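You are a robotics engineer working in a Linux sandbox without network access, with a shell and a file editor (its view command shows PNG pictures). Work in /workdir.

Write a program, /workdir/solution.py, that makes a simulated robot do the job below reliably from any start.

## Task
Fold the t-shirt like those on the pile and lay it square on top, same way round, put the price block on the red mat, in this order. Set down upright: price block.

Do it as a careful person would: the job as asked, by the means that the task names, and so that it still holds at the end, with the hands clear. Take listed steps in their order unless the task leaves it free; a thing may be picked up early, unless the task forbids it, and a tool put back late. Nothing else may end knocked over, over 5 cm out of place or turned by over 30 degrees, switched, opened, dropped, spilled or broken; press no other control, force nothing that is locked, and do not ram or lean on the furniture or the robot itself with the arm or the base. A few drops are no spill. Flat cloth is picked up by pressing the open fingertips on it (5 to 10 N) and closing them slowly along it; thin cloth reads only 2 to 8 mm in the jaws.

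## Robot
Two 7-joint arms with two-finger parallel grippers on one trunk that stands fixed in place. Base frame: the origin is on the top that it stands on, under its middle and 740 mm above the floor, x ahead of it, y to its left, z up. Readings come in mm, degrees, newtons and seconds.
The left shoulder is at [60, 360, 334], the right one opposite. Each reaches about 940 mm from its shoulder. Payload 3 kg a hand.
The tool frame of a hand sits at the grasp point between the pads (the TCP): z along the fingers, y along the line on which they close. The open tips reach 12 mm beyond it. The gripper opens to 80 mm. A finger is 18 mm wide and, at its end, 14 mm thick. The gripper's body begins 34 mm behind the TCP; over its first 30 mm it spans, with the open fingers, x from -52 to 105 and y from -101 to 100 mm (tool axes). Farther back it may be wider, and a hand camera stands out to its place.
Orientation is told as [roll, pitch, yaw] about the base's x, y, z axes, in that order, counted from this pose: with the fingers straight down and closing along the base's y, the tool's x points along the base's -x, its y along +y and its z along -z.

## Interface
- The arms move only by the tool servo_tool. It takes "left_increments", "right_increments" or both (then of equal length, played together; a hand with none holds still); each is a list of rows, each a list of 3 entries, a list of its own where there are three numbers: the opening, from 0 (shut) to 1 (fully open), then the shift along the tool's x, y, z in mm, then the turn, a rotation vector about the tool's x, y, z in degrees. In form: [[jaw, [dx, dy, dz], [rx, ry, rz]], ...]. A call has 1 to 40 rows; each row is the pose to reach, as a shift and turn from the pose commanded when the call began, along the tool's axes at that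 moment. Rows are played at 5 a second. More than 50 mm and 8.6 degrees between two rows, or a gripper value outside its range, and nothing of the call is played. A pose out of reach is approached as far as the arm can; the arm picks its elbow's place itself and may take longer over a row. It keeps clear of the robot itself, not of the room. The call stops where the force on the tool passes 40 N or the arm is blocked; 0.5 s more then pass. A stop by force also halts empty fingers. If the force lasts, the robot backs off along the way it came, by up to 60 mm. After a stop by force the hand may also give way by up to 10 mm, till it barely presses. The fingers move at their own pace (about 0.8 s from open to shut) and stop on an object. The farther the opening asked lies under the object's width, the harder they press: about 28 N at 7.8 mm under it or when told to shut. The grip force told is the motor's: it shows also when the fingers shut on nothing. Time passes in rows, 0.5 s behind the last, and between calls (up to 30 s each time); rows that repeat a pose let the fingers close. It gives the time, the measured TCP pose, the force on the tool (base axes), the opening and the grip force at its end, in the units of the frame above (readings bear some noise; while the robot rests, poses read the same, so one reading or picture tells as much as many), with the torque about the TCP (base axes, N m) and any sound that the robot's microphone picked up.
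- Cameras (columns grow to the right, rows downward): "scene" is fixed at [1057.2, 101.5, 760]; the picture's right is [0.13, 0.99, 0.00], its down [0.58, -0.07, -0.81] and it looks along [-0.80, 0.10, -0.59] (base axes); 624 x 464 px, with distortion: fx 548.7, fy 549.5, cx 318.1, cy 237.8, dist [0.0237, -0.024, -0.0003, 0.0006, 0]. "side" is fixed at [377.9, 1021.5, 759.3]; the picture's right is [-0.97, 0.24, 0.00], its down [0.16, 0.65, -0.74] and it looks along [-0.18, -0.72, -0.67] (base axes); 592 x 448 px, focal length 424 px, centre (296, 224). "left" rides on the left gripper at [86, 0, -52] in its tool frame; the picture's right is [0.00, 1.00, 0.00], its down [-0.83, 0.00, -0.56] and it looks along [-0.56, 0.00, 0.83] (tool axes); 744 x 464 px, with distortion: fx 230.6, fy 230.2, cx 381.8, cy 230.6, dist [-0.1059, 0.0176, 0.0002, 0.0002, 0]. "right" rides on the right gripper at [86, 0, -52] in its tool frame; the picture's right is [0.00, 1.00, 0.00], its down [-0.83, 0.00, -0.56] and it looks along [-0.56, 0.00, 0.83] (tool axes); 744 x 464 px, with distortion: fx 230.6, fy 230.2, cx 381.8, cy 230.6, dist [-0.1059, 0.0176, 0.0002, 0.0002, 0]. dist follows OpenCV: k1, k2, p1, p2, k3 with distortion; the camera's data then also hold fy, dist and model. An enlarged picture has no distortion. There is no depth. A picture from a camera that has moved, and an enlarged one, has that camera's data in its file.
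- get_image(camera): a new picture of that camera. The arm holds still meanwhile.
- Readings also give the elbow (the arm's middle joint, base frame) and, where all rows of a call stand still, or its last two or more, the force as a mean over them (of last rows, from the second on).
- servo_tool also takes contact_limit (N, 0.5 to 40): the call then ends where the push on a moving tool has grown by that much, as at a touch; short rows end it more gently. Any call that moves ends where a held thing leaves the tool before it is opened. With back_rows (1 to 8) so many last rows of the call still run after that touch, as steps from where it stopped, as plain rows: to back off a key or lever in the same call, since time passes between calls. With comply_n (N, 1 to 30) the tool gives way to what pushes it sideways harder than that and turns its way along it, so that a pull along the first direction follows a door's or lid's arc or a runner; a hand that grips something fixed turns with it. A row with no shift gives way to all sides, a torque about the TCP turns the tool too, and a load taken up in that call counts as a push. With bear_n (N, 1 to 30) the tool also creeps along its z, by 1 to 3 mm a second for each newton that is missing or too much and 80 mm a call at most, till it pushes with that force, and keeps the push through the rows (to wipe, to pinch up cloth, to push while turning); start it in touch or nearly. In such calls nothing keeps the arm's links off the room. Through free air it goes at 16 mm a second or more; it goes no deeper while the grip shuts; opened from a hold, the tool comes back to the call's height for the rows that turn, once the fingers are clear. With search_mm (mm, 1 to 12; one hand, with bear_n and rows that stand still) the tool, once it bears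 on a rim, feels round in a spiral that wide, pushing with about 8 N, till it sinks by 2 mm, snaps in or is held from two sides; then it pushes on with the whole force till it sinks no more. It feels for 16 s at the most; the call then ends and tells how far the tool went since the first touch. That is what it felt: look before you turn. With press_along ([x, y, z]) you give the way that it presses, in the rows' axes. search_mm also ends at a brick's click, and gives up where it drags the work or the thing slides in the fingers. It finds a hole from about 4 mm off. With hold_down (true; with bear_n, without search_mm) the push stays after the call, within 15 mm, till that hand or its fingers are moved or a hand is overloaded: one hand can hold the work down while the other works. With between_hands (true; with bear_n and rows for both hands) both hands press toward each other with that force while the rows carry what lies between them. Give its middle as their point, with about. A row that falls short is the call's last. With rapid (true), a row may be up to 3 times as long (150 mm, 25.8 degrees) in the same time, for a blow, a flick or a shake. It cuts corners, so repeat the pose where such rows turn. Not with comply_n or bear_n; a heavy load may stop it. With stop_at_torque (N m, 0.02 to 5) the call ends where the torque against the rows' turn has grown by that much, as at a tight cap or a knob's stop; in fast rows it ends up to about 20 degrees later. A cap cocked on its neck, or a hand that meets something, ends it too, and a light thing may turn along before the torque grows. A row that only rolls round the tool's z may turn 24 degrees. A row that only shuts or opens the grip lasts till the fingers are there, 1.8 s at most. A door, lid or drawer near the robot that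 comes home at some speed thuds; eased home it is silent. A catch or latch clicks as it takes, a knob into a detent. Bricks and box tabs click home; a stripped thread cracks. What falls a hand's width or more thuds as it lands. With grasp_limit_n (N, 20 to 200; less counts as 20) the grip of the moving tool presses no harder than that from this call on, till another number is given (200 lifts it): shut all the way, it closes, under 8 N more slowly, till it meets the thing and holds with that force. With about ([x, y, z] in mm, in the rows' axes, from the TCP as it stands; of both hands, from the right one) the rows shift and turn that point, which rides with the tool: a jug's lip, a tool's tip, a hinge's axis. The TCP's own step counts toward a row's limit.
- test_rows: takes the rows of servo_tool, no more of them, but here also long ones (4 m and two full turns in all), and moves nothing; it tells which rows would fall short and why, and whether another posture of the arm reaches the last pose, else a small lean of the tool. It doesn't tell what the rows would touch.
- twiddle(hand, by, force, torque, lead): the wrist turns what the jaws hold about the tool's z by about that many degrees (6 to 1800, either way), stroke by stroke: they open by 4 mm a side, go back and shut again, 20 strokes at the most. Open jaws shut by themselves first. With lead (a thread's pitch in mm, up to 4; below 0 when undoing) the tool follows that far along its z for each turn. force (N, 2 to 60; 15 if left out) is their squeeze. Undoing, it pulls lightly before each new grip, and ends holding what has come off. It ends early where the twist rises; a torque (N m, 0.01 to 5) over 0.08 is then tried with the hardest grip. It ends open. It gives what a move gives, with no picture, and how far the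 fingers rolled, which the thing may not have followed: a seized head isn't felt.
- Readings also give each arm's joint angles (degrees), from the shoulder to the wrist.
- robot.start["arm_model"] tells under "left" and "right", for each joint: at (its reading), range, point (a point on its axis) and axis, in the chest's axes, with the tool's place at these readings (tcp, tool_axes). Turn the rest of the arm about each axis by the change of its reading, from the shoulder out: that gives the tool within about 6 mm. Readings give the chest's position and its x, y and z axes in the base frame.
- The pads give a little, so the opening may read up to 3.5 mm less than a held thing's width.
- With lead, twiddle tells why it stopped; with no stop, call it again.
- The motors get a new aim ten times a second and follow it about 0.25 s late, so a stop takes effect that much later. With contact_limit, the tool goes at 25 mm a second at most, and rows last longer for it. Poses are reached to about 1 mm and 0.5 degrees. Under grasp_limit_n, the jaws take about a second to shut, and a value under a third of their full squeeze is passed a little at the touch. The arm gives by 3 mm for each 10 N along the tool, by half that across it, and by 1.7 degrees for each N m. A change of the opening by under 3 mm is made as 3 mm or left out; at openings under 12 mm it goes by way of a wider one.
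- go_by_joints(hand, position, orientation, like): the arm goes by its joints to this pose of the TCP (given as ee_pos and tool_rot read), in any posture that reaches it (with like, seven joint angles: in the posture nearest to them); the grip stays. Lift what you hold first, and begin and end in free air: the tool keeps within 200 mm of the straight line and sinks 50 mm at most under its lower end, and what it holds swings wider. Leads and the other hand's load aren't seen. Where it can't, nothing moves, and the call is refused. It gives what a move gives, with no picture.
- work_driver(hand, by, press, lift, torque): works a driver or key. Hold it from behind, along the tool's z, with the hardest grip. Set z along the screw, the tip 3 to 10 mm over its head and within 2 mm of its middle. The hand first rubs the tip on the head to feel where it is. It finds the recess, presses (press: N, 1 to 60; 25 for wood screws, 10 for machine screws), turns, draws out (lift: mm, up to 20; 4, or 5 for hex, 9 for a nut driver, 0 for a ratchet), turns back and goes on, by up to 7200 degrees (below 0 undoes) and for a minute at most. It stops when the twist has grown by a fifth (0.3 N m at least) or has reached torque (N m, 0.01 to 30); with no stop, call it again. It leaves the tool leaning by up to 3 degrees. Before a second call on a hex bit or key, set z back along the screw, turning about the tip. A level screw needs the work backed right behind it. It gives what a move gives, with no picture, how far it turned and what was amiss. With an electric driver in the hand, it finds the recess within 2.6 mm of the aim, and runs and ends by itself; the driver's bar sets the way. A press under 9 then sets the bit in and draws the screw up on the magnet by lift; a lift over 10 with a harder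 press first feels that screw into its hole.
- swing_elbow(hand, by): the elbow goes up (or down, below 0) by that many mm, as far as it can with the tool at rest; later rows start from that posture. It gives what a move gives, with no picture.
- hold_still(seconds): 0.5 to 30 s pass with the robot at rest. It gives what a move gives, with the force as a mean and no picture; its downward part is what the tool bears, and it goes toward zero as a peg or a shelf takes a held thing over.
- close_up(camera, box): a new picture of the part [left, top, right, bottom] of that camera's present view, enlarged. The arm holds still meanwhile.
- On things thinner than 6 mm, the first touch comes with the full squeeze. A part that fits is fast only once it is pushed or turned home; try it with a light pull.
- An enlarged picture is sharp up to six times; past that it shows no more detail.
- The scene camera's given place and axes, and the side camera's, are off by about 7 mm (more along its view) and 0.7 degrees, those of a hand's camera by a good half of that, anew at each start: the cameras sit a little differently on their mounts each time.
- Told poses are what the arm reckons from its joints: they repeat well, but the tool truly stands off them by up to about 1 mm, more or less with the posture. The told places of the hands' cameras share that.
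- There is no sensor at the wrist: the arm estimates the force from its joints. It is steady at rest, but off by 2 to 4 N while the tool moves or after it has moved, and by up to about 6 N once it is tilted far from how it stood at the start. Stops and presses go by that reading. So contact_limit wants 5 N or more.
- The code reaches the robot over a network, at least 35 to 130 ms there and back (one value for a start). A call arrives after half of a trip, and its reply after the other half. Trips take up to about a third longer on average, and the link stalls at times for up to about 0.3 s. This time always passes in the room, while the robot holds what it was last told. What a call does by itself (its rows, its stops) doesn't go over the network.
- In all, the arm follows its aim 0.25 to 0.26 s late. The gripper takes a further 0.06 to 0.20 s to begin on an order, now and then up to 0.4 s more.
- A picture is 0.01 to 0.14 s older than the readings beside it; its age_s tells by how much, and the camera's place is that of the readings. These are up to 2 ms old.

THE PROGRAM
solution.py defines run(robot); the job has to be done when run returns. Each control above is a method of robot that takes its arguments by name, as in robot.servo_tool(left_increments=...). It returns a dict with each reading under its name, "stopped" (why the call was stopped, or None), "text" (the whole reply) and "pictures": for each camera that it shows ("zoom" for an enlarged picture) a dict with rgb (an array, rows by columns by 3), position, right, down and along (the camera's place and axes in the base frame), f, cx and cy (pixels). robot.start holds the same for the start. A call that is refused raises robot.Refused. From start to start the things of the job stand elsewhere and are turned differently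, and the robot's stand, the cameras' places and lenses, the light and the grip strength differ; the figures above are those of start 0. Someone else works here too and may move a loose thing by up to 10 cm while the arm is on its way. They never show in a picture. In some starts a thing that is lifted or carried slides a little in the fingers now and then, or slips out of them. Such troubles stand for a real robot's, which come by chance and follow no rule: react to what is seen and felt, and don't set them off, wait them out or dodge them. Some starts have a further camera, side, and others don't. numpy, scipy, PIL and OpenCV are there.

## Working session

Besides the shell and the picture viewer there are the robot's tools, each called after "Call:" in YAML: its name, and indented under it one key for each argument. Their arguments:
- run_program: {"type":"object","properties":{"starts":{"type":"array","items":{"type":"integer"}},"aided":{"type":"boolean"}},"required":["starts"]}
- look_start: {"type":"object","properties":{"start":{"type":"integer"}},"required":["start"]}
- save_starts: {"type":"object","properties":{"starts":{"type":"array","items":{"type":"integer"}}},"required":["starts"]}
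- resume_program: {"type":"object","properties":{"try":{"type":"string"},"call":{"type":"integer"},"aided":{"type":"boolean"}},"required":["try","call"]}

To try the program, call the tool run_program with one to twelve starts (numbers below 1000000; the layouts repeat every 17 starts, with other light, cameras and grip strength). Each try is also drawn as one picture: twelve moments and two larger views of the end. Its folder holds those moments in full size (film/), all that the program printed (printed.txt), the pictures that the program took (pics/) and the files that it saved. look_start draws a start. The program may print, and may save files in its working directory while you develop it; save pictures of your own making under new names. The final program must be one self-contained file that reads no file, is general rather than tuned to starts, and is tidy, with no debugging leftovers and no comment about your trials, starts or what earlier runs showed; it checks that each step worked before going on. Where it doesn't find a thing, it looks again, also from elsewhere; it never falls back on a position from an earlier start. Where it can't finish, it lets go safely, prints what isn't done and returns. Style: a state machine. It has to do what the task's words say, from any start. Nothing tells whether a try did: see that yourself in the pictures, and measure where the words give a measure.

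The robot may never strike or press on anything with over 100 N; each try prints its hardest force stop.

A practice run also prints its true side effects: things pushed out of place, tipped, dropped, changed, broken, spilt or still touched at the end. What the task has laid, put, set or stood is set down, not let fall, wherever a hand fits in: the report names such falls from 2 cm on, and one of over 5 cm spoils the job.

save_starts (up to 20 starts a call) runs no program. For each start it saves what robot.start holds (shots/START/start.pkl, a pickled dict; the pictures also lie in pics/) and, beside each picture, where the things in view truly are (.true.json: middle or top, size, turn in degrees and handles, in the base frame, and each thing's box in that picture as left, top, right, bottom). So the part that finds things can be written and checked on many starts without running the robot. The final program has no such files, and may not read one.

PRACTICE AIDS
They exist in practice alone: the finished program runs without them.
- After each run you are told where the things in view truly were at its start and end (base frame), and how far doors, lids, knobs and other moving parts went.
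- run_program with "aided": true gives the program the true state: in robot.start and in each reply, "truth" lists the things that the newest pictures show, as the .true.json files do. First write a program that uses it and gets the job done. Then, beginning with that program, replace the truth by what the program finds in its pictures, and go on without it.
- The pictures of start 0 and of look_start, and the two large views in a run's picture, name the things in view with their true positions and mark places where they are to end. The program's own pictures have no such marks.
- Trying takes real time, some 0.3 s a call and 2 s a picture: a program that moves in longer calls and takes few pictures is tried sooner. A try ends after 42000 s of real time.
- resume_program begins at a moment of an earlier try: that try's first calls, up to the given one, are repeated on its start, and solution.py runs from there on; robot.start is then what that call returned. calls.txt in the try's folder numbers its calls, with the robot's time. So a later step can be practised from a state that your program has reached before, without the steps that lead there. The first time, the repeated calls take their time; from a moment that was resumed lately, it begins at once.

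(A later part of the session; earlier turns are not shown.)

```bash
cd /workdir && cat src/40_find.py src/45_slab.py
```

```text
# ---------------------------------------------------------------------------- finding things in pictures

class Box:
    """A rectangle seen from above: `along` is the direction of its length."""

    def __init__(self, points, angle):
        self.angle, self.along = angle, direction(angle)
        self.across = leftward(self.along)
        local = points @ np.array([self.along, self.across]).T
        low, high = local.min(0), local.max(0)
        self.length, self.width = high - low
        self.centre = (low + high) / 2 @ np.array([self.along, self.across])

    @classmethod
    def narrowest(cls, points, near=0.0, span=90.0):
        hull = cv2.convexHull(points.astype(np.float32))[:, 0].astype(float)
        return min((cls(hull, near + step) for step in np.arange(-span, span, 0.5)), key=lambda box: box.width)

    def point(self, along, across=0.0):
        return self.centre + along * self.along + across * self.across

    def local(self, xy):
        return (np.asarray(xy) - self.centre) @ np.array([self.along, self.across]).T


class Patch:
    """One connected piece of a colour on a level raster."""

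    def __init__(self, grid, mask):
        self.grid, self.mask = grid, ndimage.binary_fill_holes(mask)
        self.outline = grid.outline(self.mask)
        self.centre = grid.xy[self.mask].mean(0)
        self.area = self.mask.sum() * grid.cell ** 2

    def covers(self, xy):
        return self.grid.lookup(self.mask, xy)

    def fullness(self, radius):
        """For each point of the outline, the share of a disc round it that the patch covers."""
        kernel = disc(radius / self.grid.cell).astype(np.float32)
        share = cv2.filter2D(self.mask.astype(np.float32), -1, kernel / kernel.sum(), borderType=cv2.BORDER_CONSTANT)
        return self.grid.lookup(share, self.outline)


class Overhead:
    """A picture from above, laid on the level plane at height z."""

    def __init__(self, picture, z, front_edge, cell=2.0):
        reach = min(0.9 * (picture.position[2] - z), 460)
        x, y = picture.position[:2]
        self.grid = Grid((max(x - reach, -120), min(x + reach, front_edge + 70)), (y - reach, y + reach), cell)
        self.colours = picture.colours(self.grid.points(z))

    def patches(self, mask, least, most=np.inf):
        found = [Patch(self.grid, piece) for piece in pieces(mask, least / self.grid.cell ** 2)]
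        return [patch for patch in found if patch.area <= most]

    def red_patches(self):
        """The red patches as two lists: suns printed on a shirt, and those that lie by themselves."""
        suns, others = [], []
        for patch in self.patches(opened(self.colours.red, 3 / self.grid.cell), 600):
            ring = grown(patch.mask, 12 / self.grid.cell) & ~grown(patch.mask, 5 / self.grid.cell)
            (suns if self.colours.yellow[ring].mean() > 0.45 else others).append(patch)
        return suns, others

    def garments(self):
        mask = self.colours.cloth
        for patch in self.red_patches()[1]:
            mask = mask & ~grown(patch.mask, 5 / self.grid.cell)
        return self.patches(closed(opened(mask, 1), 5 / self.grid.cell), 12000)

    def prints(self):
        """For each print that shows: the middle of its sun and the rectangle round its waves."""
        found = []
        for sun in self.red_patches()[0]:
            waves = self.grid.xy[opened(self.colours.blue, 1) & (np.linalg.norm(self.grid.xy - sun.centre, axis=2) < 115)]
            if len(waves) * self.grid.cell ** 2 > 500:
                found.append((sun, Box.narrowest(waves, heading(waves.mean(0) - sun.centre) + 90, 20)))
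        return found


def find_slab(picture, front_edge, base, near=None):
    """A pressed shirt of the pile that lies at height `base`, told by its flat and whole print."""
    slabs = [Slab(sun.centre - Slab.SUN * direction(waves.angle - 90), waves.angle - 90, base)
             for sun, waves in Overhead(picture, base + Slab.THICKNESS, front_edge).prints()
             if 1600 < sun.area < 2600 and 112 < waves.length < 140 and 44 < waves.width < 70]
    return next((slab for slab in slabs if near is None or np.linalg.norm(slab.centre - near) < 130), None)


def find_shirt(picture, front_edge, slabs, z):
    """The largest garment that is none of the given pressed shirts."""
    view = Overhead(picture, z, front_edge)
    for garment in view.garments():
        if not any(garment.covers(slab.centre) or np.linalg.norm(garment.centre - slab.centre) < 130 for slab in slabs):
            garment.view = view
            garment.sun = next((sun for sun in view.red_patches()[0] if garment.covers(sun.centre)), None)
            return garment
    return None


def find_mat(picture, front_edge):
    area = MAT_SIZE[0] * MAT_SIZE[1]
    for patch in Overhead(picture, MAT_SIZE[2], front_edge, cell=1.0).red_patches()[1]:
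        if 0.45 * area < patch.area < 1.4 * area:
            return Box.narrowest(patch.outline)
    return None


def find_block(picture, front_edge):
    """The top of the upright price block."""
    view = Overhead(picture, BLOCK_SIZE[2], front_edge, cell=1.0)
    x, y = np.moveaxis(view.grid.xy, 2, 0)
    mask = view.colours.tan & (x < front_edge + 10) & (y > TABLE_SIDES[0]) & (y < TABLE_SIDES[1])
    for patch in view.garments():
        mask &= ~grown(patch.mask, 4)
    boxes = []
    for patch in view.patches(closed(opened(mask, 3), 3), 600, 4500):
        lit = view.colours.brightness > 0.72 * np.percentile(view.colours.brightness[patch.mask], 80)
        boxes += [Box.narrowest(top.outline) for top in view.patches(opened(patch.mask & lit, 3), 500)[:1]]
    boxes = [box for box in boxes if 40 < box.length < 80 and 14 < box.width < 50]
    return min(boxes, key=lambda box: np.hypot(box.length - BLOCK_SIZE[0], box.width - BLOCK_SIZE[1]), default=None)


def find_front_edge(picture):
    """The x at which the table top meets its wooden rim, in a picture taken from beyond it."""
    grid = Grid((300, 700), picture.position[1] + np.array([-200, 200]), 1.0)
    share = picture.colours(grid.points(0)).wood.mean(1)
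    if share.max() < 0.4:
        return None
    return float(grid.xy[np.argmax(share > 0.5 * share.max()), 0, 0])


def carved(pictures, grid, heights):
    """The cells of a stack of rasters that show as cloth in every picture which has them in view."""
    masks = [ndimage.binary_fill_holes(closed(picture.colours().cloth, 2)) for picture in pictures]
    solid = []
    for z in heights:
        points = grid.points(z)
        seen = np.array([picture.sees(points) for picture in pictures])
        cloth = np.array([picture.sample(mask, points) > 0.4 for picture, mask in zip(pictures, masks)])
        solid.append((cloth | ~seen).all(0) & (seen.sum(0) >= 2))
    return np.array(solid)


def summits(values, places, apart):
    """Indices of the local minima of `values`, the lowest first."""
    order, found = np.argsort(values), []
    for i in order:
        if not np.isfinite(values[i]):
            break
        near = np.linalg.norm(places - places[i], axis=1) < apart
        if values[i] <= values[near].min() and not near[found].any():
            found.append(i)
    return found


def inward_from(shirt, tip):
    """The direction from a point of the outline into the cloth."""
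    near = shirt.mask & (np.linalg.norm(shirt.grid.xy - tip, axis=2) < 70)
    return unit(shirt.grid.xy[near].mean(0) - tip)


def find_lobe(heap):
    """Of the three ends that stick out most from a heap, the one that lies by itself: likeliest a sleeve."""
    tips = heap.outline[summits(heap.fullness(60), heap.outline, 50)[:3]]
    return max(tips, key=lambda tip: np.linalg.norm(tips - tip, axis=1).sum())


def find_hanging_tips(pictures, holder):
    """The lowest points of a shirt that hangs from `holder`, the lowest first."""
    grid = Grid(holder[0] + np.array([-150, 150]), holder[1] + np.array([-150, 150]), 3.0)
    heights = np.arange(max(holder[2] - 580, 80), holder[2] - 220, 3.0)
    solid = ndimage.binary_opening(carved(pictures, grid, heights), np.ones((2, 2, 2)))
    bottom = np.where(solid.any(0), heights[solid.argmax(0)], np.inf)
    places, levels = grid.xy[np.isfinite(bottom)], bottom[np.isfinite(bottom)]
    tips = []
    for i in summits(levels, places, 28):
        end = (np.linalg.norm(places - places[i], axis=1) < 28) & (levels < levels[i] + 10)
        tips.append(at(places[end].mean(0), levels[i]))
    return [tip for tip in tips if tip[2] < tips[0][2] + 70]


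class NearEdge:
    """The straight stretch of a dragged-out shirt's outline that faces the robot; its left corner comes first."""

    def __init__(self, shirt):
        outline, points = shirt.outline, shirt.grid.xy[shirt.mask]

        def straightness(inward):
            depth, along = outline @ inward, outline @ leftward(inward)
            return len(np.unique(np.round(along[depth < depth.min() + 14] / 6)))
        inward = max(map(direction, np.arange(-15.0, 16.0)), key=straightness)
        across, front = leftward(inward), (outline @ inward).min()
        widths = [np.ptp(points[np.abs(points @ inward - front - depth) < 4] @ across) for depth in (36, 52, 68)]
        band = outline[outline @ inward < front + 50]
        self.corners = [band[np.argmax(band @ (side * across - inward))] for side in (1, -1)]
        self.is_hem = min(widths) > SHIRT_WIDTH - 40 and max(widths) < SHIRT_WIDTH + 18
        self.is_shoulder = 200 < widths[0] <= SHIRT_WIDTH - 40


class Layout:
    """A shirt that lies lengthwise with its hem toward the robot, measured from the middle of the hem."""

    def __init__(self, shirt):
        self.shirt = shirt
        points = shirt.grid.xy[shirt.mask]
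        self.hem, self.along = np.array([points[:, 0].min(), shirt.centre[1]]), np.array([1.0, 0.0])
        self.across = leftward(self.along)
        stations = np.arange(45.0, 215.0, 6.0)
        for _ in range(3):
            middle = [(self.reach(1, a) - self.reach(-1, a)) / 2 for a in stations]
            slope, offset = np.polyfit(stations, middle, 1)
            self.hem = self.hem + offset * self.across
            self.along = unit(self.along + slope * self.across)
            self.across = leftward(self.along)
            inner = np.abs((points - self.hem) @ self.across) < 60
            self.hem = self.hem + np.percentile((points[inner] - self.hem) @ self.along, 0.5) * self.along
        self.widths = np.array([self.reach(1, a) + self.reach(-1, a) for a in stations])
        self.length = ((points - self.hem) @ self.along).max()

    def point(self, along, across=0.0):
        return self.hem + along * self.along + across * self.across

    def reach(self, side, along):
        """How far the cloth reaches from the middle line to one side."""
        steps = np.arange(0.0, 280.0, 1.0)
        covered = self.shirt.covers(self.point(along) + side * steps[:, None] * self.across)
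        return steps[covered].max(initial=0.0)


class Packet(Box):
    """A folded shirt seen from above: `along` runs from the collar to the fold."""

    def __init__(self, shirt):
        super().__init__(shirt.outline, Box.narrowest(shirt.outline, 0.0, 20.0).angle)
        self.fullness = shirt.area / (self.length * self.width)
        self.sides = np.percentile(self.local(shirt.grid.xy[shirt.mask])[:, 1], [2, 98])
        self.sun = None if shirt.sun is None else self.local(shirt.sun.centre)
        self.sun_to_fold = None if shirt.sun is None else self.length / 2 - self.sun[0]

    def is_neat(self, slack):
        """Whether it is square, of the right size and has its print in the middle, give or take `slack`."""
        if self.sun is None or self.fullness < 0.75 - slack / 300:
            return False
        misses = (abs(self.width - 176) - 24, self.length - 246, abs(self.sun_to_fold - 97) - 25,
                  abs(self.sun[1] - self.sides.mean()) - 26)
        return max(misses) < slack


# ---------------------------------------------------------------------------- carrying a pressed shirt

class Slab:
    """A pressed shirt of the pile that lies at height `base`, and the poses of a hand that holds it by its fold.

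    `along` runs from the collar to the fold. The lower finger reaches `depth` under the fold and tips the
    shirt up about its collar end; `slope` is that of the fingers.
    """

    LENGTH, THICKNESS, SUN = 216.0, 21.0, 32.0

    def __init__(self, centre, angle, base):
        self.centre, self.angle, self.base = np.array(centre, float), wrap(angle), base
        self.along = direction(angle)
        self.across = leftward(self.along)

    point, local = Box.point, Box.local

    def way(self, side, tipped, slope, opening, depth, forward=0.0, lift=0.0, **more):
        axes = jaws_along_x(side, 90 - slope, 0, self.angle)
        x, z = self.LENGTH * direction(tipped)
        fold = at(self.point(x - self.LENGTH / 2 + forward), self.base + z + lift)
        upward = axes[:, 1] * np.sign(axes[2, 1])
        return Way(fold + (depth - FINGERTIP) * axes[:, 2] + opening / 2 * upward, axes, **more)

    def hook(self, side, slope, depth, thickness, tipped):
        """Open fingers go under the fold and tip the shirt so far that shutting them does the rest."""
        first = min(depth, 44 - 0.45 * slope)
        return [self.way(side, 0, slope, 80, first, 68, 90, jaw=1.0), self.way(side, 0, slope, 80, first, 58, -6),
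                self.way(side, 0, slope, 80, first, 0, -6, step=12),
                self.way(side, tipped / 4, (slope + tipped) / 2, 80, (first + depth) / 2, step=8),
                self.way(side, tipped, tipped, thickness, depth, step=8)]

    def release(self, side, slope, depth, thickness, tipped):
        """The collar end is set down, then the lower finger lets the fold down and comes away from under it."""
        return [self.way(side, tipped, tipped, thickness, depth, 0, 25, step=12), self.way(side, tipped, tipped, thickness, depth, step=8),
                Way(jaw=0.6), Way(jaw=0.8), Way(jaw=1.0, rows=2),
                self.way(side, tipped / 4, (slope + tipped) / 2, 80, (depth + 18) / 2, step=6),
                self.way(side, 0, slope, 80, 18, 0, -5, step=5), self.way(side, 0, slope, 80, 18, 55, -5, step=12),
                self.way(side, 0, slope, 80, 18, 65, 110)]
```

```bash
cd /workdir && cat src/50_job.py
```

```text
# ---------------------------------------------------------------------------- the job

class Job:
    """The state machine. Each state is a method that does one step, checks it and names the next state."""

    PINCH_FORCE = 7.0
    CREASE = {"left": 93.0, "right": 83.0}

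    def __init__(self, robot):
        self.body = Body(robot)
        self.grey, self.misalignment = {}, {}
        self.edge = self.pile = self.mat = self.tray = None
        self.shirt_place, self.block_place = np.array([280.0, 0.0]), None
        self.holder, self.swaps, self.span = None, 0, 0.0
        self.regrips = self.layings = 0
        self.layout = self.packet = None
        self.tries, self.repeats = collections.Counter(), 0
        self.undone = ["fold the t-shirt", "lay it square on the pile", "put the price block on the red mat"]

    # ------------------------------------------------------------------------ looking

    def picture(self, camera):
        picture = Picture(self.body.call("get_image", camera=camera)["pictures"][camera], self.grey.get(camera))
        picture.position -= self.misalignment.get(camera, np.zeros(2)) @ picture.frame[:2]
        self.grey[camera] = picture.grey
        return picture

    def look_down(self, xy, height=490.0, yaws=(0, 45, -45, 90, -90)):
        """A picture from a hand's camera that looks straight down on a place."""
        hand = "left" if xy[1] > -230 else "right"
        options = [[Way(at(xy + 42 * direction(yaw), height - 91), tool(yaw, 34))] for yaw in yaws]
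        self.body.begin(self.body.plan({hand: options}, {hand: [0.4 * abs(yaw) for yaw in yaws]}))
        if self.body.jaw[hand] < 1:
            self.body.move({hand: [Way(jaw=1.0, rows=2)]})
        return self.picture(hand)

    def search(self, name, finder, near=None, height=490.0):
        """Looks for a thing where it was last seen, then all along the table."""
        places = [np.array([300.0, y]) for y in (620, 0, -400, 330)]
        for place in ([] if near is None else [near]) + places:
            found = finder(self.look_down(place, height if place is near else 490.0))
            if found is not None and np.linalg.norm(self.within_view(found.centre) - place) > 0.3 * height:
                found = finder(self.look_down(self.within_view(found.centre), height))
            if found is not None:
                return found
        raise Setback("the %s was not found" % name)

    @staticmethod
    def within_view(xy):
        return np.array([max(xy[0], 170.0), xy[1]])

    def see_shirt(self, z=4.0, on_tray=False):
        slabs = [self.pile] + ([] if on_tray or self.tray is None else [self.tray])
        shirt = self.search("shirt", lambda picture: find_shirt(picture, self.edge, slabs, z), self.shirt_place)
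        self.shirt_place = np.array([np.clip(shirt.centre[0], 260, 400), shirt.centre[1]])
        return shirt

    def see_slab(self, near, base):
        return self.search("pile's top shirt", lambda picture: find_slab(picture, self.edge, base, near),
                           self.within_view(near + [50, 0]))

    # ------------------------------------------------------------------------ gripping

    def shut(self, hands, slowly=False, **options):
        """Shuts the grippers and checks that each has something in it."""
        for _ in range(4):
            ways = {hand: [Way(jaw=self.body.jaw[hand] / 2 * slowly), Way(jaw=0, rows=1 if slowly else 2)] for hand in hands}
            if self.body.move(ways, may_stop=True, **options) and min(map(self.body.grip, hands)) > 2.5:
                break
        if not all(map(self.body.holds, hands)):
            raise Missed("the fingers shut on nothing")

    def pinch(self, plan, opening=0.4, lift=14):
        """Begins a plan whose second waypoint lies just above flat cloth, and pinches the cloth up there."""
        self.body.begin(plan)
        self.body.move({hand: [Way(ways[1].position + 20 * UP, jaw=opening), Way(ways[1].position, step=20)]
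                        for hand, ways in plan.ways.items()})
        self.body.move({hand: [Way(rows=5)] for hand in plan.ways}, bear_n=self.PINCH_FORCE)
        self.shut(list(plan.ways), slowly=True, bear_n=self.PINCH_FORCE)
        self.carry({hand: [Way(self.body.position(hand) + lift * UP, step=14)] for hand in plan.ways}, Missed)

    def carry(self, ways, failure=Setback, **options):
        """Moves hands that hold something, and checks that those that stay shut still hold it."""
        self.body.move(ways, **options)
        if any(self.body.jaw[hand] == 0 and not self.body.holds(hand) for hand in ways):
            raise failure("it slipped out of the fingers")

    def let_go(self):
        """Lowers what the hands hold, opens them and draws them back."""
        body = self.body
        holding = [hand for hand in HANDS if body.holds(hand)]
        high = {hand: [Way([np.clip(body.position(hand)[0], 290, self.edge - 70), body.position(hand)[1], 170], step=30)]
                for hand in holding if body.position(hand)[2] > 190}
        if high:
            body.move(high, may_stop=True)
        if holding:
            body.move({hand: [Way(at(body.position(hand), min(body.position(hand)[2], 18 if body.gap(hand) > 20 else 45)))]
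                       for hand in holding}, may_stop=True, contact_limit=9)
        busy = [hand for hand in HANDS if body.jaw[hand] == 0 or body.position(hand)[2] < 130]
        if busy:
            body.move({hand: [Way(jaw=max(body.jaw[hand], body.gap(hand) / 80 + 0.3) if body.gap(hand) < 56 else 1.0, rows=3)]
                       for hand in busy}, may_stop=True)
            back = {hand: body.position(hand) - 50 * body.axes(hand)[:, 2] for hand in busy}
            body.move({hand: [Way(p, step=20), Way(at(p, max(p[2], 150)))] for hand, p in back.items()}, may_stop=True)
        self.holder = None

    # ------------------------------------------------------------------------ states: getting to know the table

    def survey(self):
        self.look_down(np.array([300.0, -400.0]))
        self.look_down(np.array([300.0, 330.0]))
        self.edge = self.body.room.front_edge = self.measure_front_edge()
        self.align_camera()
        self.pile = self.search("pile", lambda picture: find_slab(picture, self.edge, 2 * Slab.THICKNESS))
        return self.lift_heap

    def measure_front_edge(self):
        for y in (0.0, 300.0, -200.0):
            seen = find_front_edge(self.look_down(np.array([610.0, y]), 260))
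            if seen is not None:
                return self.feel_front_edge(seen, 250.0)
        raise Setback("the table's front edge was not found")

    def feel_front_edge(self, seen, y):
        """Touches the table's rim with the side of the shut fingers."""
        start = np.array([seen + 9 + 16, y, FINGERTIP - 14])
        self.body.room.front_edge = seen
        self.body.begin(self.body.plan({"left": [[Way(start + [10, 0, 90], tool(0))]]}))
        self.body.move({"left": [Way(jaw=0), Way(start, step=25), Way(rows=2)]})
        touched = not self.body.move({"left": [Way(start - [30, 0, 0], step=1.6)]}, may_stop=True, contact_limit=7)
        felt = self.body.position("left")[0] - 9
        print("edge seen", seen, "felt", felt, touched)
        self.body.move({"left": [Way(start), Way(start + [0, 0, 90], jaw=1.0)]})
        return felt if touched and abs(felt - seen) < 13 else seen

    def align_camera(self):
        """Finds the mat, and from two views of it half a turn apart, how the left camera sits on its mount."""
        def finder(picture):
            return find_mat(picture, self.edge)

        self.mat = self.search("red mat", finder)
        pictures = [self.look_down(self.mat.centre, yaws=[yaw]) for yaw in (90, -90)]
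        first, second = map(finder, pictures)
        if first and second:
            turned = pictures[0].frame[:2, :2] - pictures[1].frame[:2, :2]
            self.misalignment["left"] = np.linalg.solve(turned.T, first.centre - second.centre)
            self.mat.centre = (first.centre + second.centre) / 2

    # ------------------------------------------------------------------------ states: from the heap to a flat shirt

    @staticmethod
    def hanging_place(hand):
        return np.array([350.0, 140.0 * SIDE[hand], 690.0])

    @staticmethod
    def pinches(shirt, tip):
        """The ways to pinch the shirt just inside a point of its outline, as (waypoints, yaw, cost)."""
        inward = inward_from(shirt, tip)
        for twist, pitch in itertools.product(range(-180, 180, 30), (0, 15, -15, 28, -28)):
            axes = tool(heading(inward) + twist, pitch)
            hover = at(tip + 25 * inward, 2) - (FINGERTIP + 9 + 0.2 * abs(pitch)) * axes[:, 2]
            yield ([Way(hover + 60 * UP, axes), Way(hover)], heading(inward) + twist,
                   0.35 * abs(wrap(twist, 180)) + 0.5 * abs(pitch))

    def far_corner(self, shirt, bearing):
        outline = shirt.outline[shirt.outline[:, 0] < self.edge - 12]
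        return outline[np.argmax(outline @ direction(bearing))]

    def lift(self, hand, shirt, tip, swaps):
        """Takes the shirt by one point and lets it hang from there."""
        goal, options, costs = self.hanging_place(hand), [], []
        for ways, yaw, cost in self.pinches(shirt, tip):
            options.append(ways + [Way(at(tip + 0.3 * (goal[:2] - tip), 200)), Way(goal, tool(yaw))])
            costs.append(cost)
        plan = self.body.plan({hand: options}, {hand: costs})
        self.pinch(plan, 0.5)
        self.holder, self.swaps, self.layout, self.regrips = hand, swaps, None, 0
        self.carry(plan.part(2))
        return self.take_tip if self.tray is None else self.return_tray

    def lift_heap(self):
        heap = self.see_shirt(10.0)
        return self.lift("right", heap, find_lobe(heap), 0)

    def start_over(self):
        """Takes up a shirt that lies wrong by a shoulder or sleeve, with the right and the left hand in turn."""
        shirt = self.see_shirt(8.0)
        hand, folded, printed = HANDS[self.tries[self.start_over] % 2], self.layout is not None, shirt.sun is not None
        wrong_way_up = printed and not folded and shirt.area > 0.75 * SHIRT_WIDTH * SHIRT_LENGTH
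        bearing = SIDE[hand] * (-65 if wrong_way_up else 145 if folded and printed else 65)
        swaps = 2 if folded else int(hand == "left" and not wrong_way_up)
        return self.lift(hand, shirt, self.far_corner(shirt, bearing), swaps)

    def take_sleeves(self, shirt, corners):
        """Takes a shirt that lies on its diagonal by the free sleeve and by the far corner across from it."""
        free = HANDS[np.argmin([corner[0] for corner in corners])]
        tips = {free: corners[HANDS.index(free)], OTHER[free]: self.far_corner(shirt, -65 * SIDE[free])}
        apart = tips["left"] - tips["right"]
        self.span, swing = np.clip(np.linalg.norm(apart) - 20, 300, 375), 90 - heading(apart)
        options, costs = {}, {}
        for hand, side in SIDE.items():
            goal, options[hand], costs[hand] = np.array([340, side * self.span / 2]), [], []
            for (ways, yaw, cost), share in itertools.product(self.pinches(shirt, tips[hand]), (1, 0)):
                options[hand].append(ways + [Way(at((ways[1].position[:2] + goal) / 2, 220)),
                                             Way(at(goal, 440), tool(yaw + share * swing))])
                costs[hand].append(cost + 5 * (1 - share))
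        plan = self.body.plan(options, costs)
        self.pinch(plan, 0.5)
        self.holder, self.regrips = OTHER[free], self.regrips + 1
        self.carry(plan.part(2))
        return self.spread_hem

    def see_tips(self, hand, backward=False):
        """Looks at the hanging shirt from three places with the free hand's camera."""
        side, holder = SIDE[hand], self.body.position(self.holder)
        places = [(215, 140, 35), (120, 215, 18), (0, 240, 0)][::-1 if backward else 1]
        ways = [Way(at(holder[:2] + [x, side * y], holder[2] - 420), tool(-side * (90 + a), -75), 1.0)
                for x, y, a in places]
        placed = [hand] if backward else []
        plan = self.body.plan({hand: [ways]}, placed=placed)
        if not placed:
            self.body.begin(plan)
        pictures = []
        for way in ways:
            if np.linalg.norm(way.position - self.body.position(hand)) > 10 or self.body.jaw[hand] < 1:
                self.body.move({hand: [way]})
            pictures.append(self.picture(hand))
        tips = find_hanging_tips(pictures, holder)
        if not tips:
            raise Setback("the hanging shirt was not seen")
        return tips

    def spin(self, hand, angle):
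        """Turns a hanging shirt about the vertical, whichever way round the wrist allows."""
        axes, angles = self.body.here(hand).axes, (angle, angle - 360 * np.sign(angle))
        options = [[Way(axes=turn(UP, a * k / 8) @ axes) for k in range(1, 9)] for a in angles]
        plan = self.body.plan({hand: options}, {hand: [0.05 * abs(a) for a in angles]}, placed=[hand])
        steps = int(abs(angles[plan.option[hand]]) / 20) + 1
        self.body.spin_by(hand, angles[plan.option[hand]], steps)

    def choose_tip(self, tips, axis):
        """Of the lowest tips, the sleeve: it hangs nearer the middle than the hem's corner, which curls out round it."""
        low = [tip for tip in tips if tip[2] < tips[0][2] + 30]
        outward = unit(np.mean(low, 0)[:2] - axis)
        return min(low, key=lambda tip: (tip[:2] - axis) @ (outward - SIDE[self.holder] * leftward(outward)))

    @staticmethod
    def free_side(tip, tips, axis):
        """The heading from which a tip can be reached past the others."""
        away = sum((unit((tip - other)[:2]) for other in tips if other is not tip), np.zeros(2))
        return heading(unit(away) + unit(tip[:2] - axis))

    def take_tip(self):
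        """The free hand takes one of the hanging shirt's low tips."""
        hand = OTHER[self.holder]
        side, axis = SIDE[hand], self.body.position(self.holder)[:2]
        tips = self.see_tips(hand)
        tip = self.choose_tip(tips, axis)
        free_side = self.free_side(tip, tips, axis)
        if abs(wrap(free_side - 75 * side)) > 30 and np.linalg.norm(tip[:2] - axis) + 40 * len(tips) > 80:
            self.spin(self.holder, wrap(75 * side - free_side))
            tips = self.see_tips(hand, backward=True)
            tip = self.choose_tip(tips, axis)
            free_side = self.free_side(tip, tips, axis)
        self.span = min(self.body.position(self.holder)[2] - tip[2] - 60, 430.0)
        goal, options = tip + 14 * UP, []
        bearings = side * np.array([45, 60, 75, 90, 105])
        for bearing in bearings:
            axes = tool(bearing + 180, -80)
            options.append([Way(goal - 110 * axes[:, 2], axes, 0.8), Way(goal, step=25)])
        plan = self.body.plan({hand: options}, {hand: 0.4 * np.abs(wrap(bearings - free_side))}, placed=[hand])
        self.body.move(plan.ways)
        try:
            self.shut([hand])
        except Missed:
            self.body.move({hand: [Way(jaw=0.8, rows=2), plan.ways[hand][0]]})
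            return self.take_tip
        return self.spread_hem

    def hang_from(self, hand):
        """The other hand lets go, and this one lifts the shirt to where it hangs free."""
        free, axes = OTHER[hand], self.body.here(hand).axes
        self.body.move({free: [Way(jaw=1.0, rows=3), Way(self.body.position(free) + [0, 70 * SIDE[free], 40])]})
        twists = (0, 40, -40, 80, -80)
        options = [[Way(self.hanging_place(hand), tool(heading(axes[:, 1]) - 90 + twist))] for twist in twists]
        self.holder = hand
        self.carry(self.body.plan({hand: options}, {hand: 0.1 * np.abs(twists)}, placed=[hand]).ways)
        return self.take_tip

    def spread_hem(self):
        """Holds the shirt out between the hands and drags it down so that its lower edge lies free."""
        near, far = 195.0, self.edge - 55
        shift, options, costs = 20 * SIDE[OTHER[self.holder]], {}, {}
        for hand, side in SIDE.items():
            upright = tool(heading(self.body.here(hand).axes[:, 1]) - 90)
            options[hand], costs[hand] = [], []
            for twist, tilt in itertools.product((0, -40, 40, -80, 80), (30, 45, 60)):
                def axes(share):
                    return turn([0, 1, 0], share * tilt) @ turn(UP, twist) @ upright
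                y, lift = side * self.span / 2 + shift, 0 if hand == self.holder else 24
                options[hand].append([
                    Way([340, y, 440 + lift], axes(0.4)), Way([near, y, 385 + lift], axes(1), step=35),
                    Way([near, y, 330 + lift], step=25), Way([near + 85, y, 250 + lift], step=25),
                    Way([near + 170, y, 168 + lift], axes(0.5), step=25), Way([far, y, 115], axes(0.3), step=25),
                    Way([far - 8, 0.92 * y, 55], axes(0.2), step=25), Way(jaw=0.6, rows=2), Way([far + 12, 0.92 * y, 170])])
                costs[hand].append(0.15 * abs(twist) + 0.1 * tilt)
        plan = self.body.plan(options, costs, placed=HANDS)
        self.body.move(plan.part(0, 1))
        holding = [hand for hand in HANDS if self.body.holds(hand)]
        if len(holding) < 2:
            if not holding:
                raise Setback("the shirt slipped out of the fingers")
            return self.hang_from(holding[0])
        self.watch()
        if self.swaps:
            self.swaps -= 1
            return self.hang_from(OTHER[self.holder])
        self.carry(plan.part(1))
        self.holder, self.shirt_place, self.layings = None, np.array([300.0, 0.0]), 0
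        return self.lay_flat

    def lay_flat(self):
        """Lifts the shirt by its hem corners and draws it over the front edge, toward the robot."""
        shirt = self.see_shirt()
        near = NearEdge(shirt)
        corners = near.corners
        print("hem", corners, near.is_hem, near.is_shoulder, shirt.area, shirt.sun and shirt.sun.area)
        if near.is_shoulder and self.regrips < 2 and not self.layings:
            return self.take_sleeves(shirt, corners)
        if not near.is_hem:
            raise Setback("the hem does not lie free")
        across = unit(corners[0] - corners[1])
        inward, yaw = -leftward(across), heading(across) - 90
        edge, options, costs = self.edge, {}, {}
        for (hand, side), corner in zip(SIDE.items(), corners):
            spot, y, end = corner - 22 * side * across + 22 * inward, 134 * side, edge - 338
            options[hand], costs[hand] = [], []
            for (twist, swing), last in itertools.product(((0, 0), (0, 12), (20, 15), (35, 22), (35, 30)), (15, 25, 35)):
                axes = jaws_along_x(side, 0, side * swing, yaw + side * twist)
                hover = at(spot, 2) - (FINGERTIP + 8 + 0.2 * swing) * axes[:, 2]
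                options[hand].append([
                    Way(hover + 43 * UP, axes), Way(hover),
                    Way([max(spot[0] + 60, edge - 140), (y + spot[1]) / 2, 170]),
                    Way([edge - 80, y, 330], jaws_along_x(side)), Way([edge - 30, y, 470]), Way([edge + 60, y, 450]),
                    Way([edge + 60, y, 250]), Way([edge + 10, y, 80]),
                    Way([edge - 100, y, 45], jaws_along_x(side, last), step=35), Way([end, y, 22 + 0.4 * last], step=30),
                    Way(jaw=0.4, rows=3), Way([end + 10, y, 62], jaws_along_x(side, 40)), Way([end + 140, y, 130])])
                costs[hand].append(0.7 * swing + 0.1 * twist + 0.2 * last)
        plan = self.body.plan(options, costs)
        self.pinch(plan)
        self.carry(plan.part(2, 6))
        self.carry(plan.part(6))
        self.shirt_place, self.layings = np.array([edge - 130, 0.0]), self.layings + 1
        return self.measure_shirt

    # ------------------------------------------------------------------------ states: folding

    def measure_shirt(self):
        shirt = self.see_shirt()
        layout = Layout(shirt)
        print("flat", layout.hem, heading(layout.along), layout.widths.min(), layout.widths.max(), layout.length)
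        if shirt.sun is not None:
            raise Setback("the shirt lies with its print up")
        if layout.widths.min() < SHIRT_WIDTH - 40 or layout.length < SHIRT_LENGTH - 45:
            if self.layings > 1:
                raise Setback("the shirt does not lie flat")
            return self.lay_flat
        self.layout = layout
        return self.fold_left_side

    def fold_left_side(self):
        self.fold_side("left")
        return self.fold_right_side

    def fold_right_side(self):
        self.fold_side("right")
        return self.fold_in_half

    def sleeve_spot(self, side):
        layout = self.layout
        stations = np.arange(280.0, min(335.0, self.edge - 40 - layout.hem[0]), 4.0)
        reach = ndimage.minimum_filter1d([layout.reach(side, along) for along in stations], 5)
        best = np.argmax(reach - 0.15 * np.abs(stations - 315))
        return stations[best], reach[best] - 16 - 5 * self.repeats

    def fold_side(self, own):
        """Two hands, one at the hem and one at the sleeve, turn a side over toward the middle."""
        layout, side, crease = self.layout, SIDE[own], self.CREASE[own]
        near = max(22.0, 105 - layout.hem[0]) + 10 * (self.repeats % 3)
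        spots = {OTHER[own]: (near, layout.reach(side, near) - 14 - 3 * (self.repeats % 3)), own: self.sleeve_spot(side)}
        options, costs = {}, {}
        for hand, (along, out) in spots.items():
            radius, options[hand], costs[hand] = out - crease, [], []
            for yaw, pitch, lean in itertools.product((0, 180), (0, -12, 12, -22, 22), (20, 0)):
                axes, spot = tool(heading(layout.along) + yaw, pitch), layout.point(along, side * out)
                ways = [Way(at(spot, 70), axes), Way(at(spot, 22))]
                for angle in range(30, 181, 30):
                    x, z = direction(angle)
                    leaning = turn(at(layout.along, 0), side * lean * max(-x, 0)) @ axes
                    tip = at(layout.point(along, side * (crease + radius * x)), 6 + 0.85 * radius * z + (8 + lean / 3) * (angle > 140))
                    ways.append(Way(tip - FINGERTIP * leaning[:, 2], leaning, step=20))
                end = ways[-1].position - at(15 * side * layout.across, 0)
                ways += [Way(jaw=0.4, rows=3), Way(end + 10 * UP, step=12), Way(end + at(10 * layout.along, 50), axes),
                         Way(end + at(90 * layout.along, 90))]
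                options[hand].append(ways)
                costs[hand].append(0.3 * abs(pitch) - 0.5 * lean)
        plan = self.body.plan(options, costs)
        self.pinch(plan)
        self.carry(plan.part(2))

    def fold_in_half(self):
        """Takes the shoulders where they overhang the front edge and folds them back onto the hem."""
        strip = Layout(self.see_shirt(8.0))
        print("strip", strip.hem, heading(strip.along), strip.length, *[np.array([strip.reach(s, a) for a in range(10, 400, 35)]) for s in (1, -1)])
        if max(strip.reach(side, along) for side in (1, -1) for along in range(0, 400, 10)) > FOLDED_WIDTH / 2 + 12:
            raise Setback("a side of the shirt is not turned in")
        edge, yaw = self.edge, heading(strip.along)
        crease, options, costs = edge + 12, {}, {}
        for hand, side in SIDE.items():
            gripped = (edge - strip.point(0, 68 * side)[0]) / strip.along[0]
            radius = np.clip(gripped - 198, 186, 200)
            start = strip.point(gripped, 68 * side)
            shift = 68 * side * strip.across[0]
            options[hand], costs[hand] = [], []
            for last, swing in itertools.product((-25, -12, 0, 12), (0, 8, 16)):
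                def way(x, z, tilt, **more):
                    axes = jaws_along_x(side, tilt, -side * swing, yaw)
                    return Way(at(start + (x - edge) * strip.along, z) - FINGERTIP * axes[:, 2], axes, **more)
                ways = [way(edge + 45, 30, 62, jaw=1.0), way(edge + 2, 4, 62, step=15), way(edge + 40, 32, 50, step=20)]
                for angle, tilt, share in ((28, 35, 1.0), (55, 30, 0.96), (80, 25, 0.92), (105, 15, 0.88), (130, 10, 0.86)):
                    x, z = share * radius * direction(angle)
                    ways.append(way(crease + shift + x, 10 + z, min(tilt, last + 25) if angle > 100 else tilt, step=30))
                end_x = crease + shift - (radius - 32)
                ways += [way(end_x + 18, 75, last, step=25), way(end_x, 32, last, step=15), Way(jaw=0.5, rows=3),
                         way(end_x - 22, 42, last, step=10), way(end_x - 22, 100, last), way(end_x + 50, 160, last)]
                options[hand].append(ways)
                costs[hand].append(0.3 * (last + 25) + 0.6 * swing)
        plan = self.body.plan(options, costs)
        self.body.begin(plan)
        self.body.move(plan.part(0, 2))
        self.shut(HANDS)
        self.carry(plan.part(2, 6))
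        self.watch()
        self.carry(plan.part(6, 10))
        self.carry(plan.part(10))
        self.shirt_place = np.array([edge - 80, strip.point(400)[1]])
        return self.check_packet

    def check_packet(self):
        packet = self.packet = Packet(self.see_shirt(12.0))
        print("packet", packet.centre, packet.angle, packet.length, packet.width, packet.sides, "full", 100 * packet.fullness, "sun", packet.sun, "F", packet.sun_to_fold)
        if not packet.is_neat(2 * self.tries[self.start_over] + 6 * (self.tray is not None)):
            raise Setback("the shirt is not folded neatly")
        self.undone = self.undone[-2:]
        return self.clear_front if self.tray is None else self.load_tray
```

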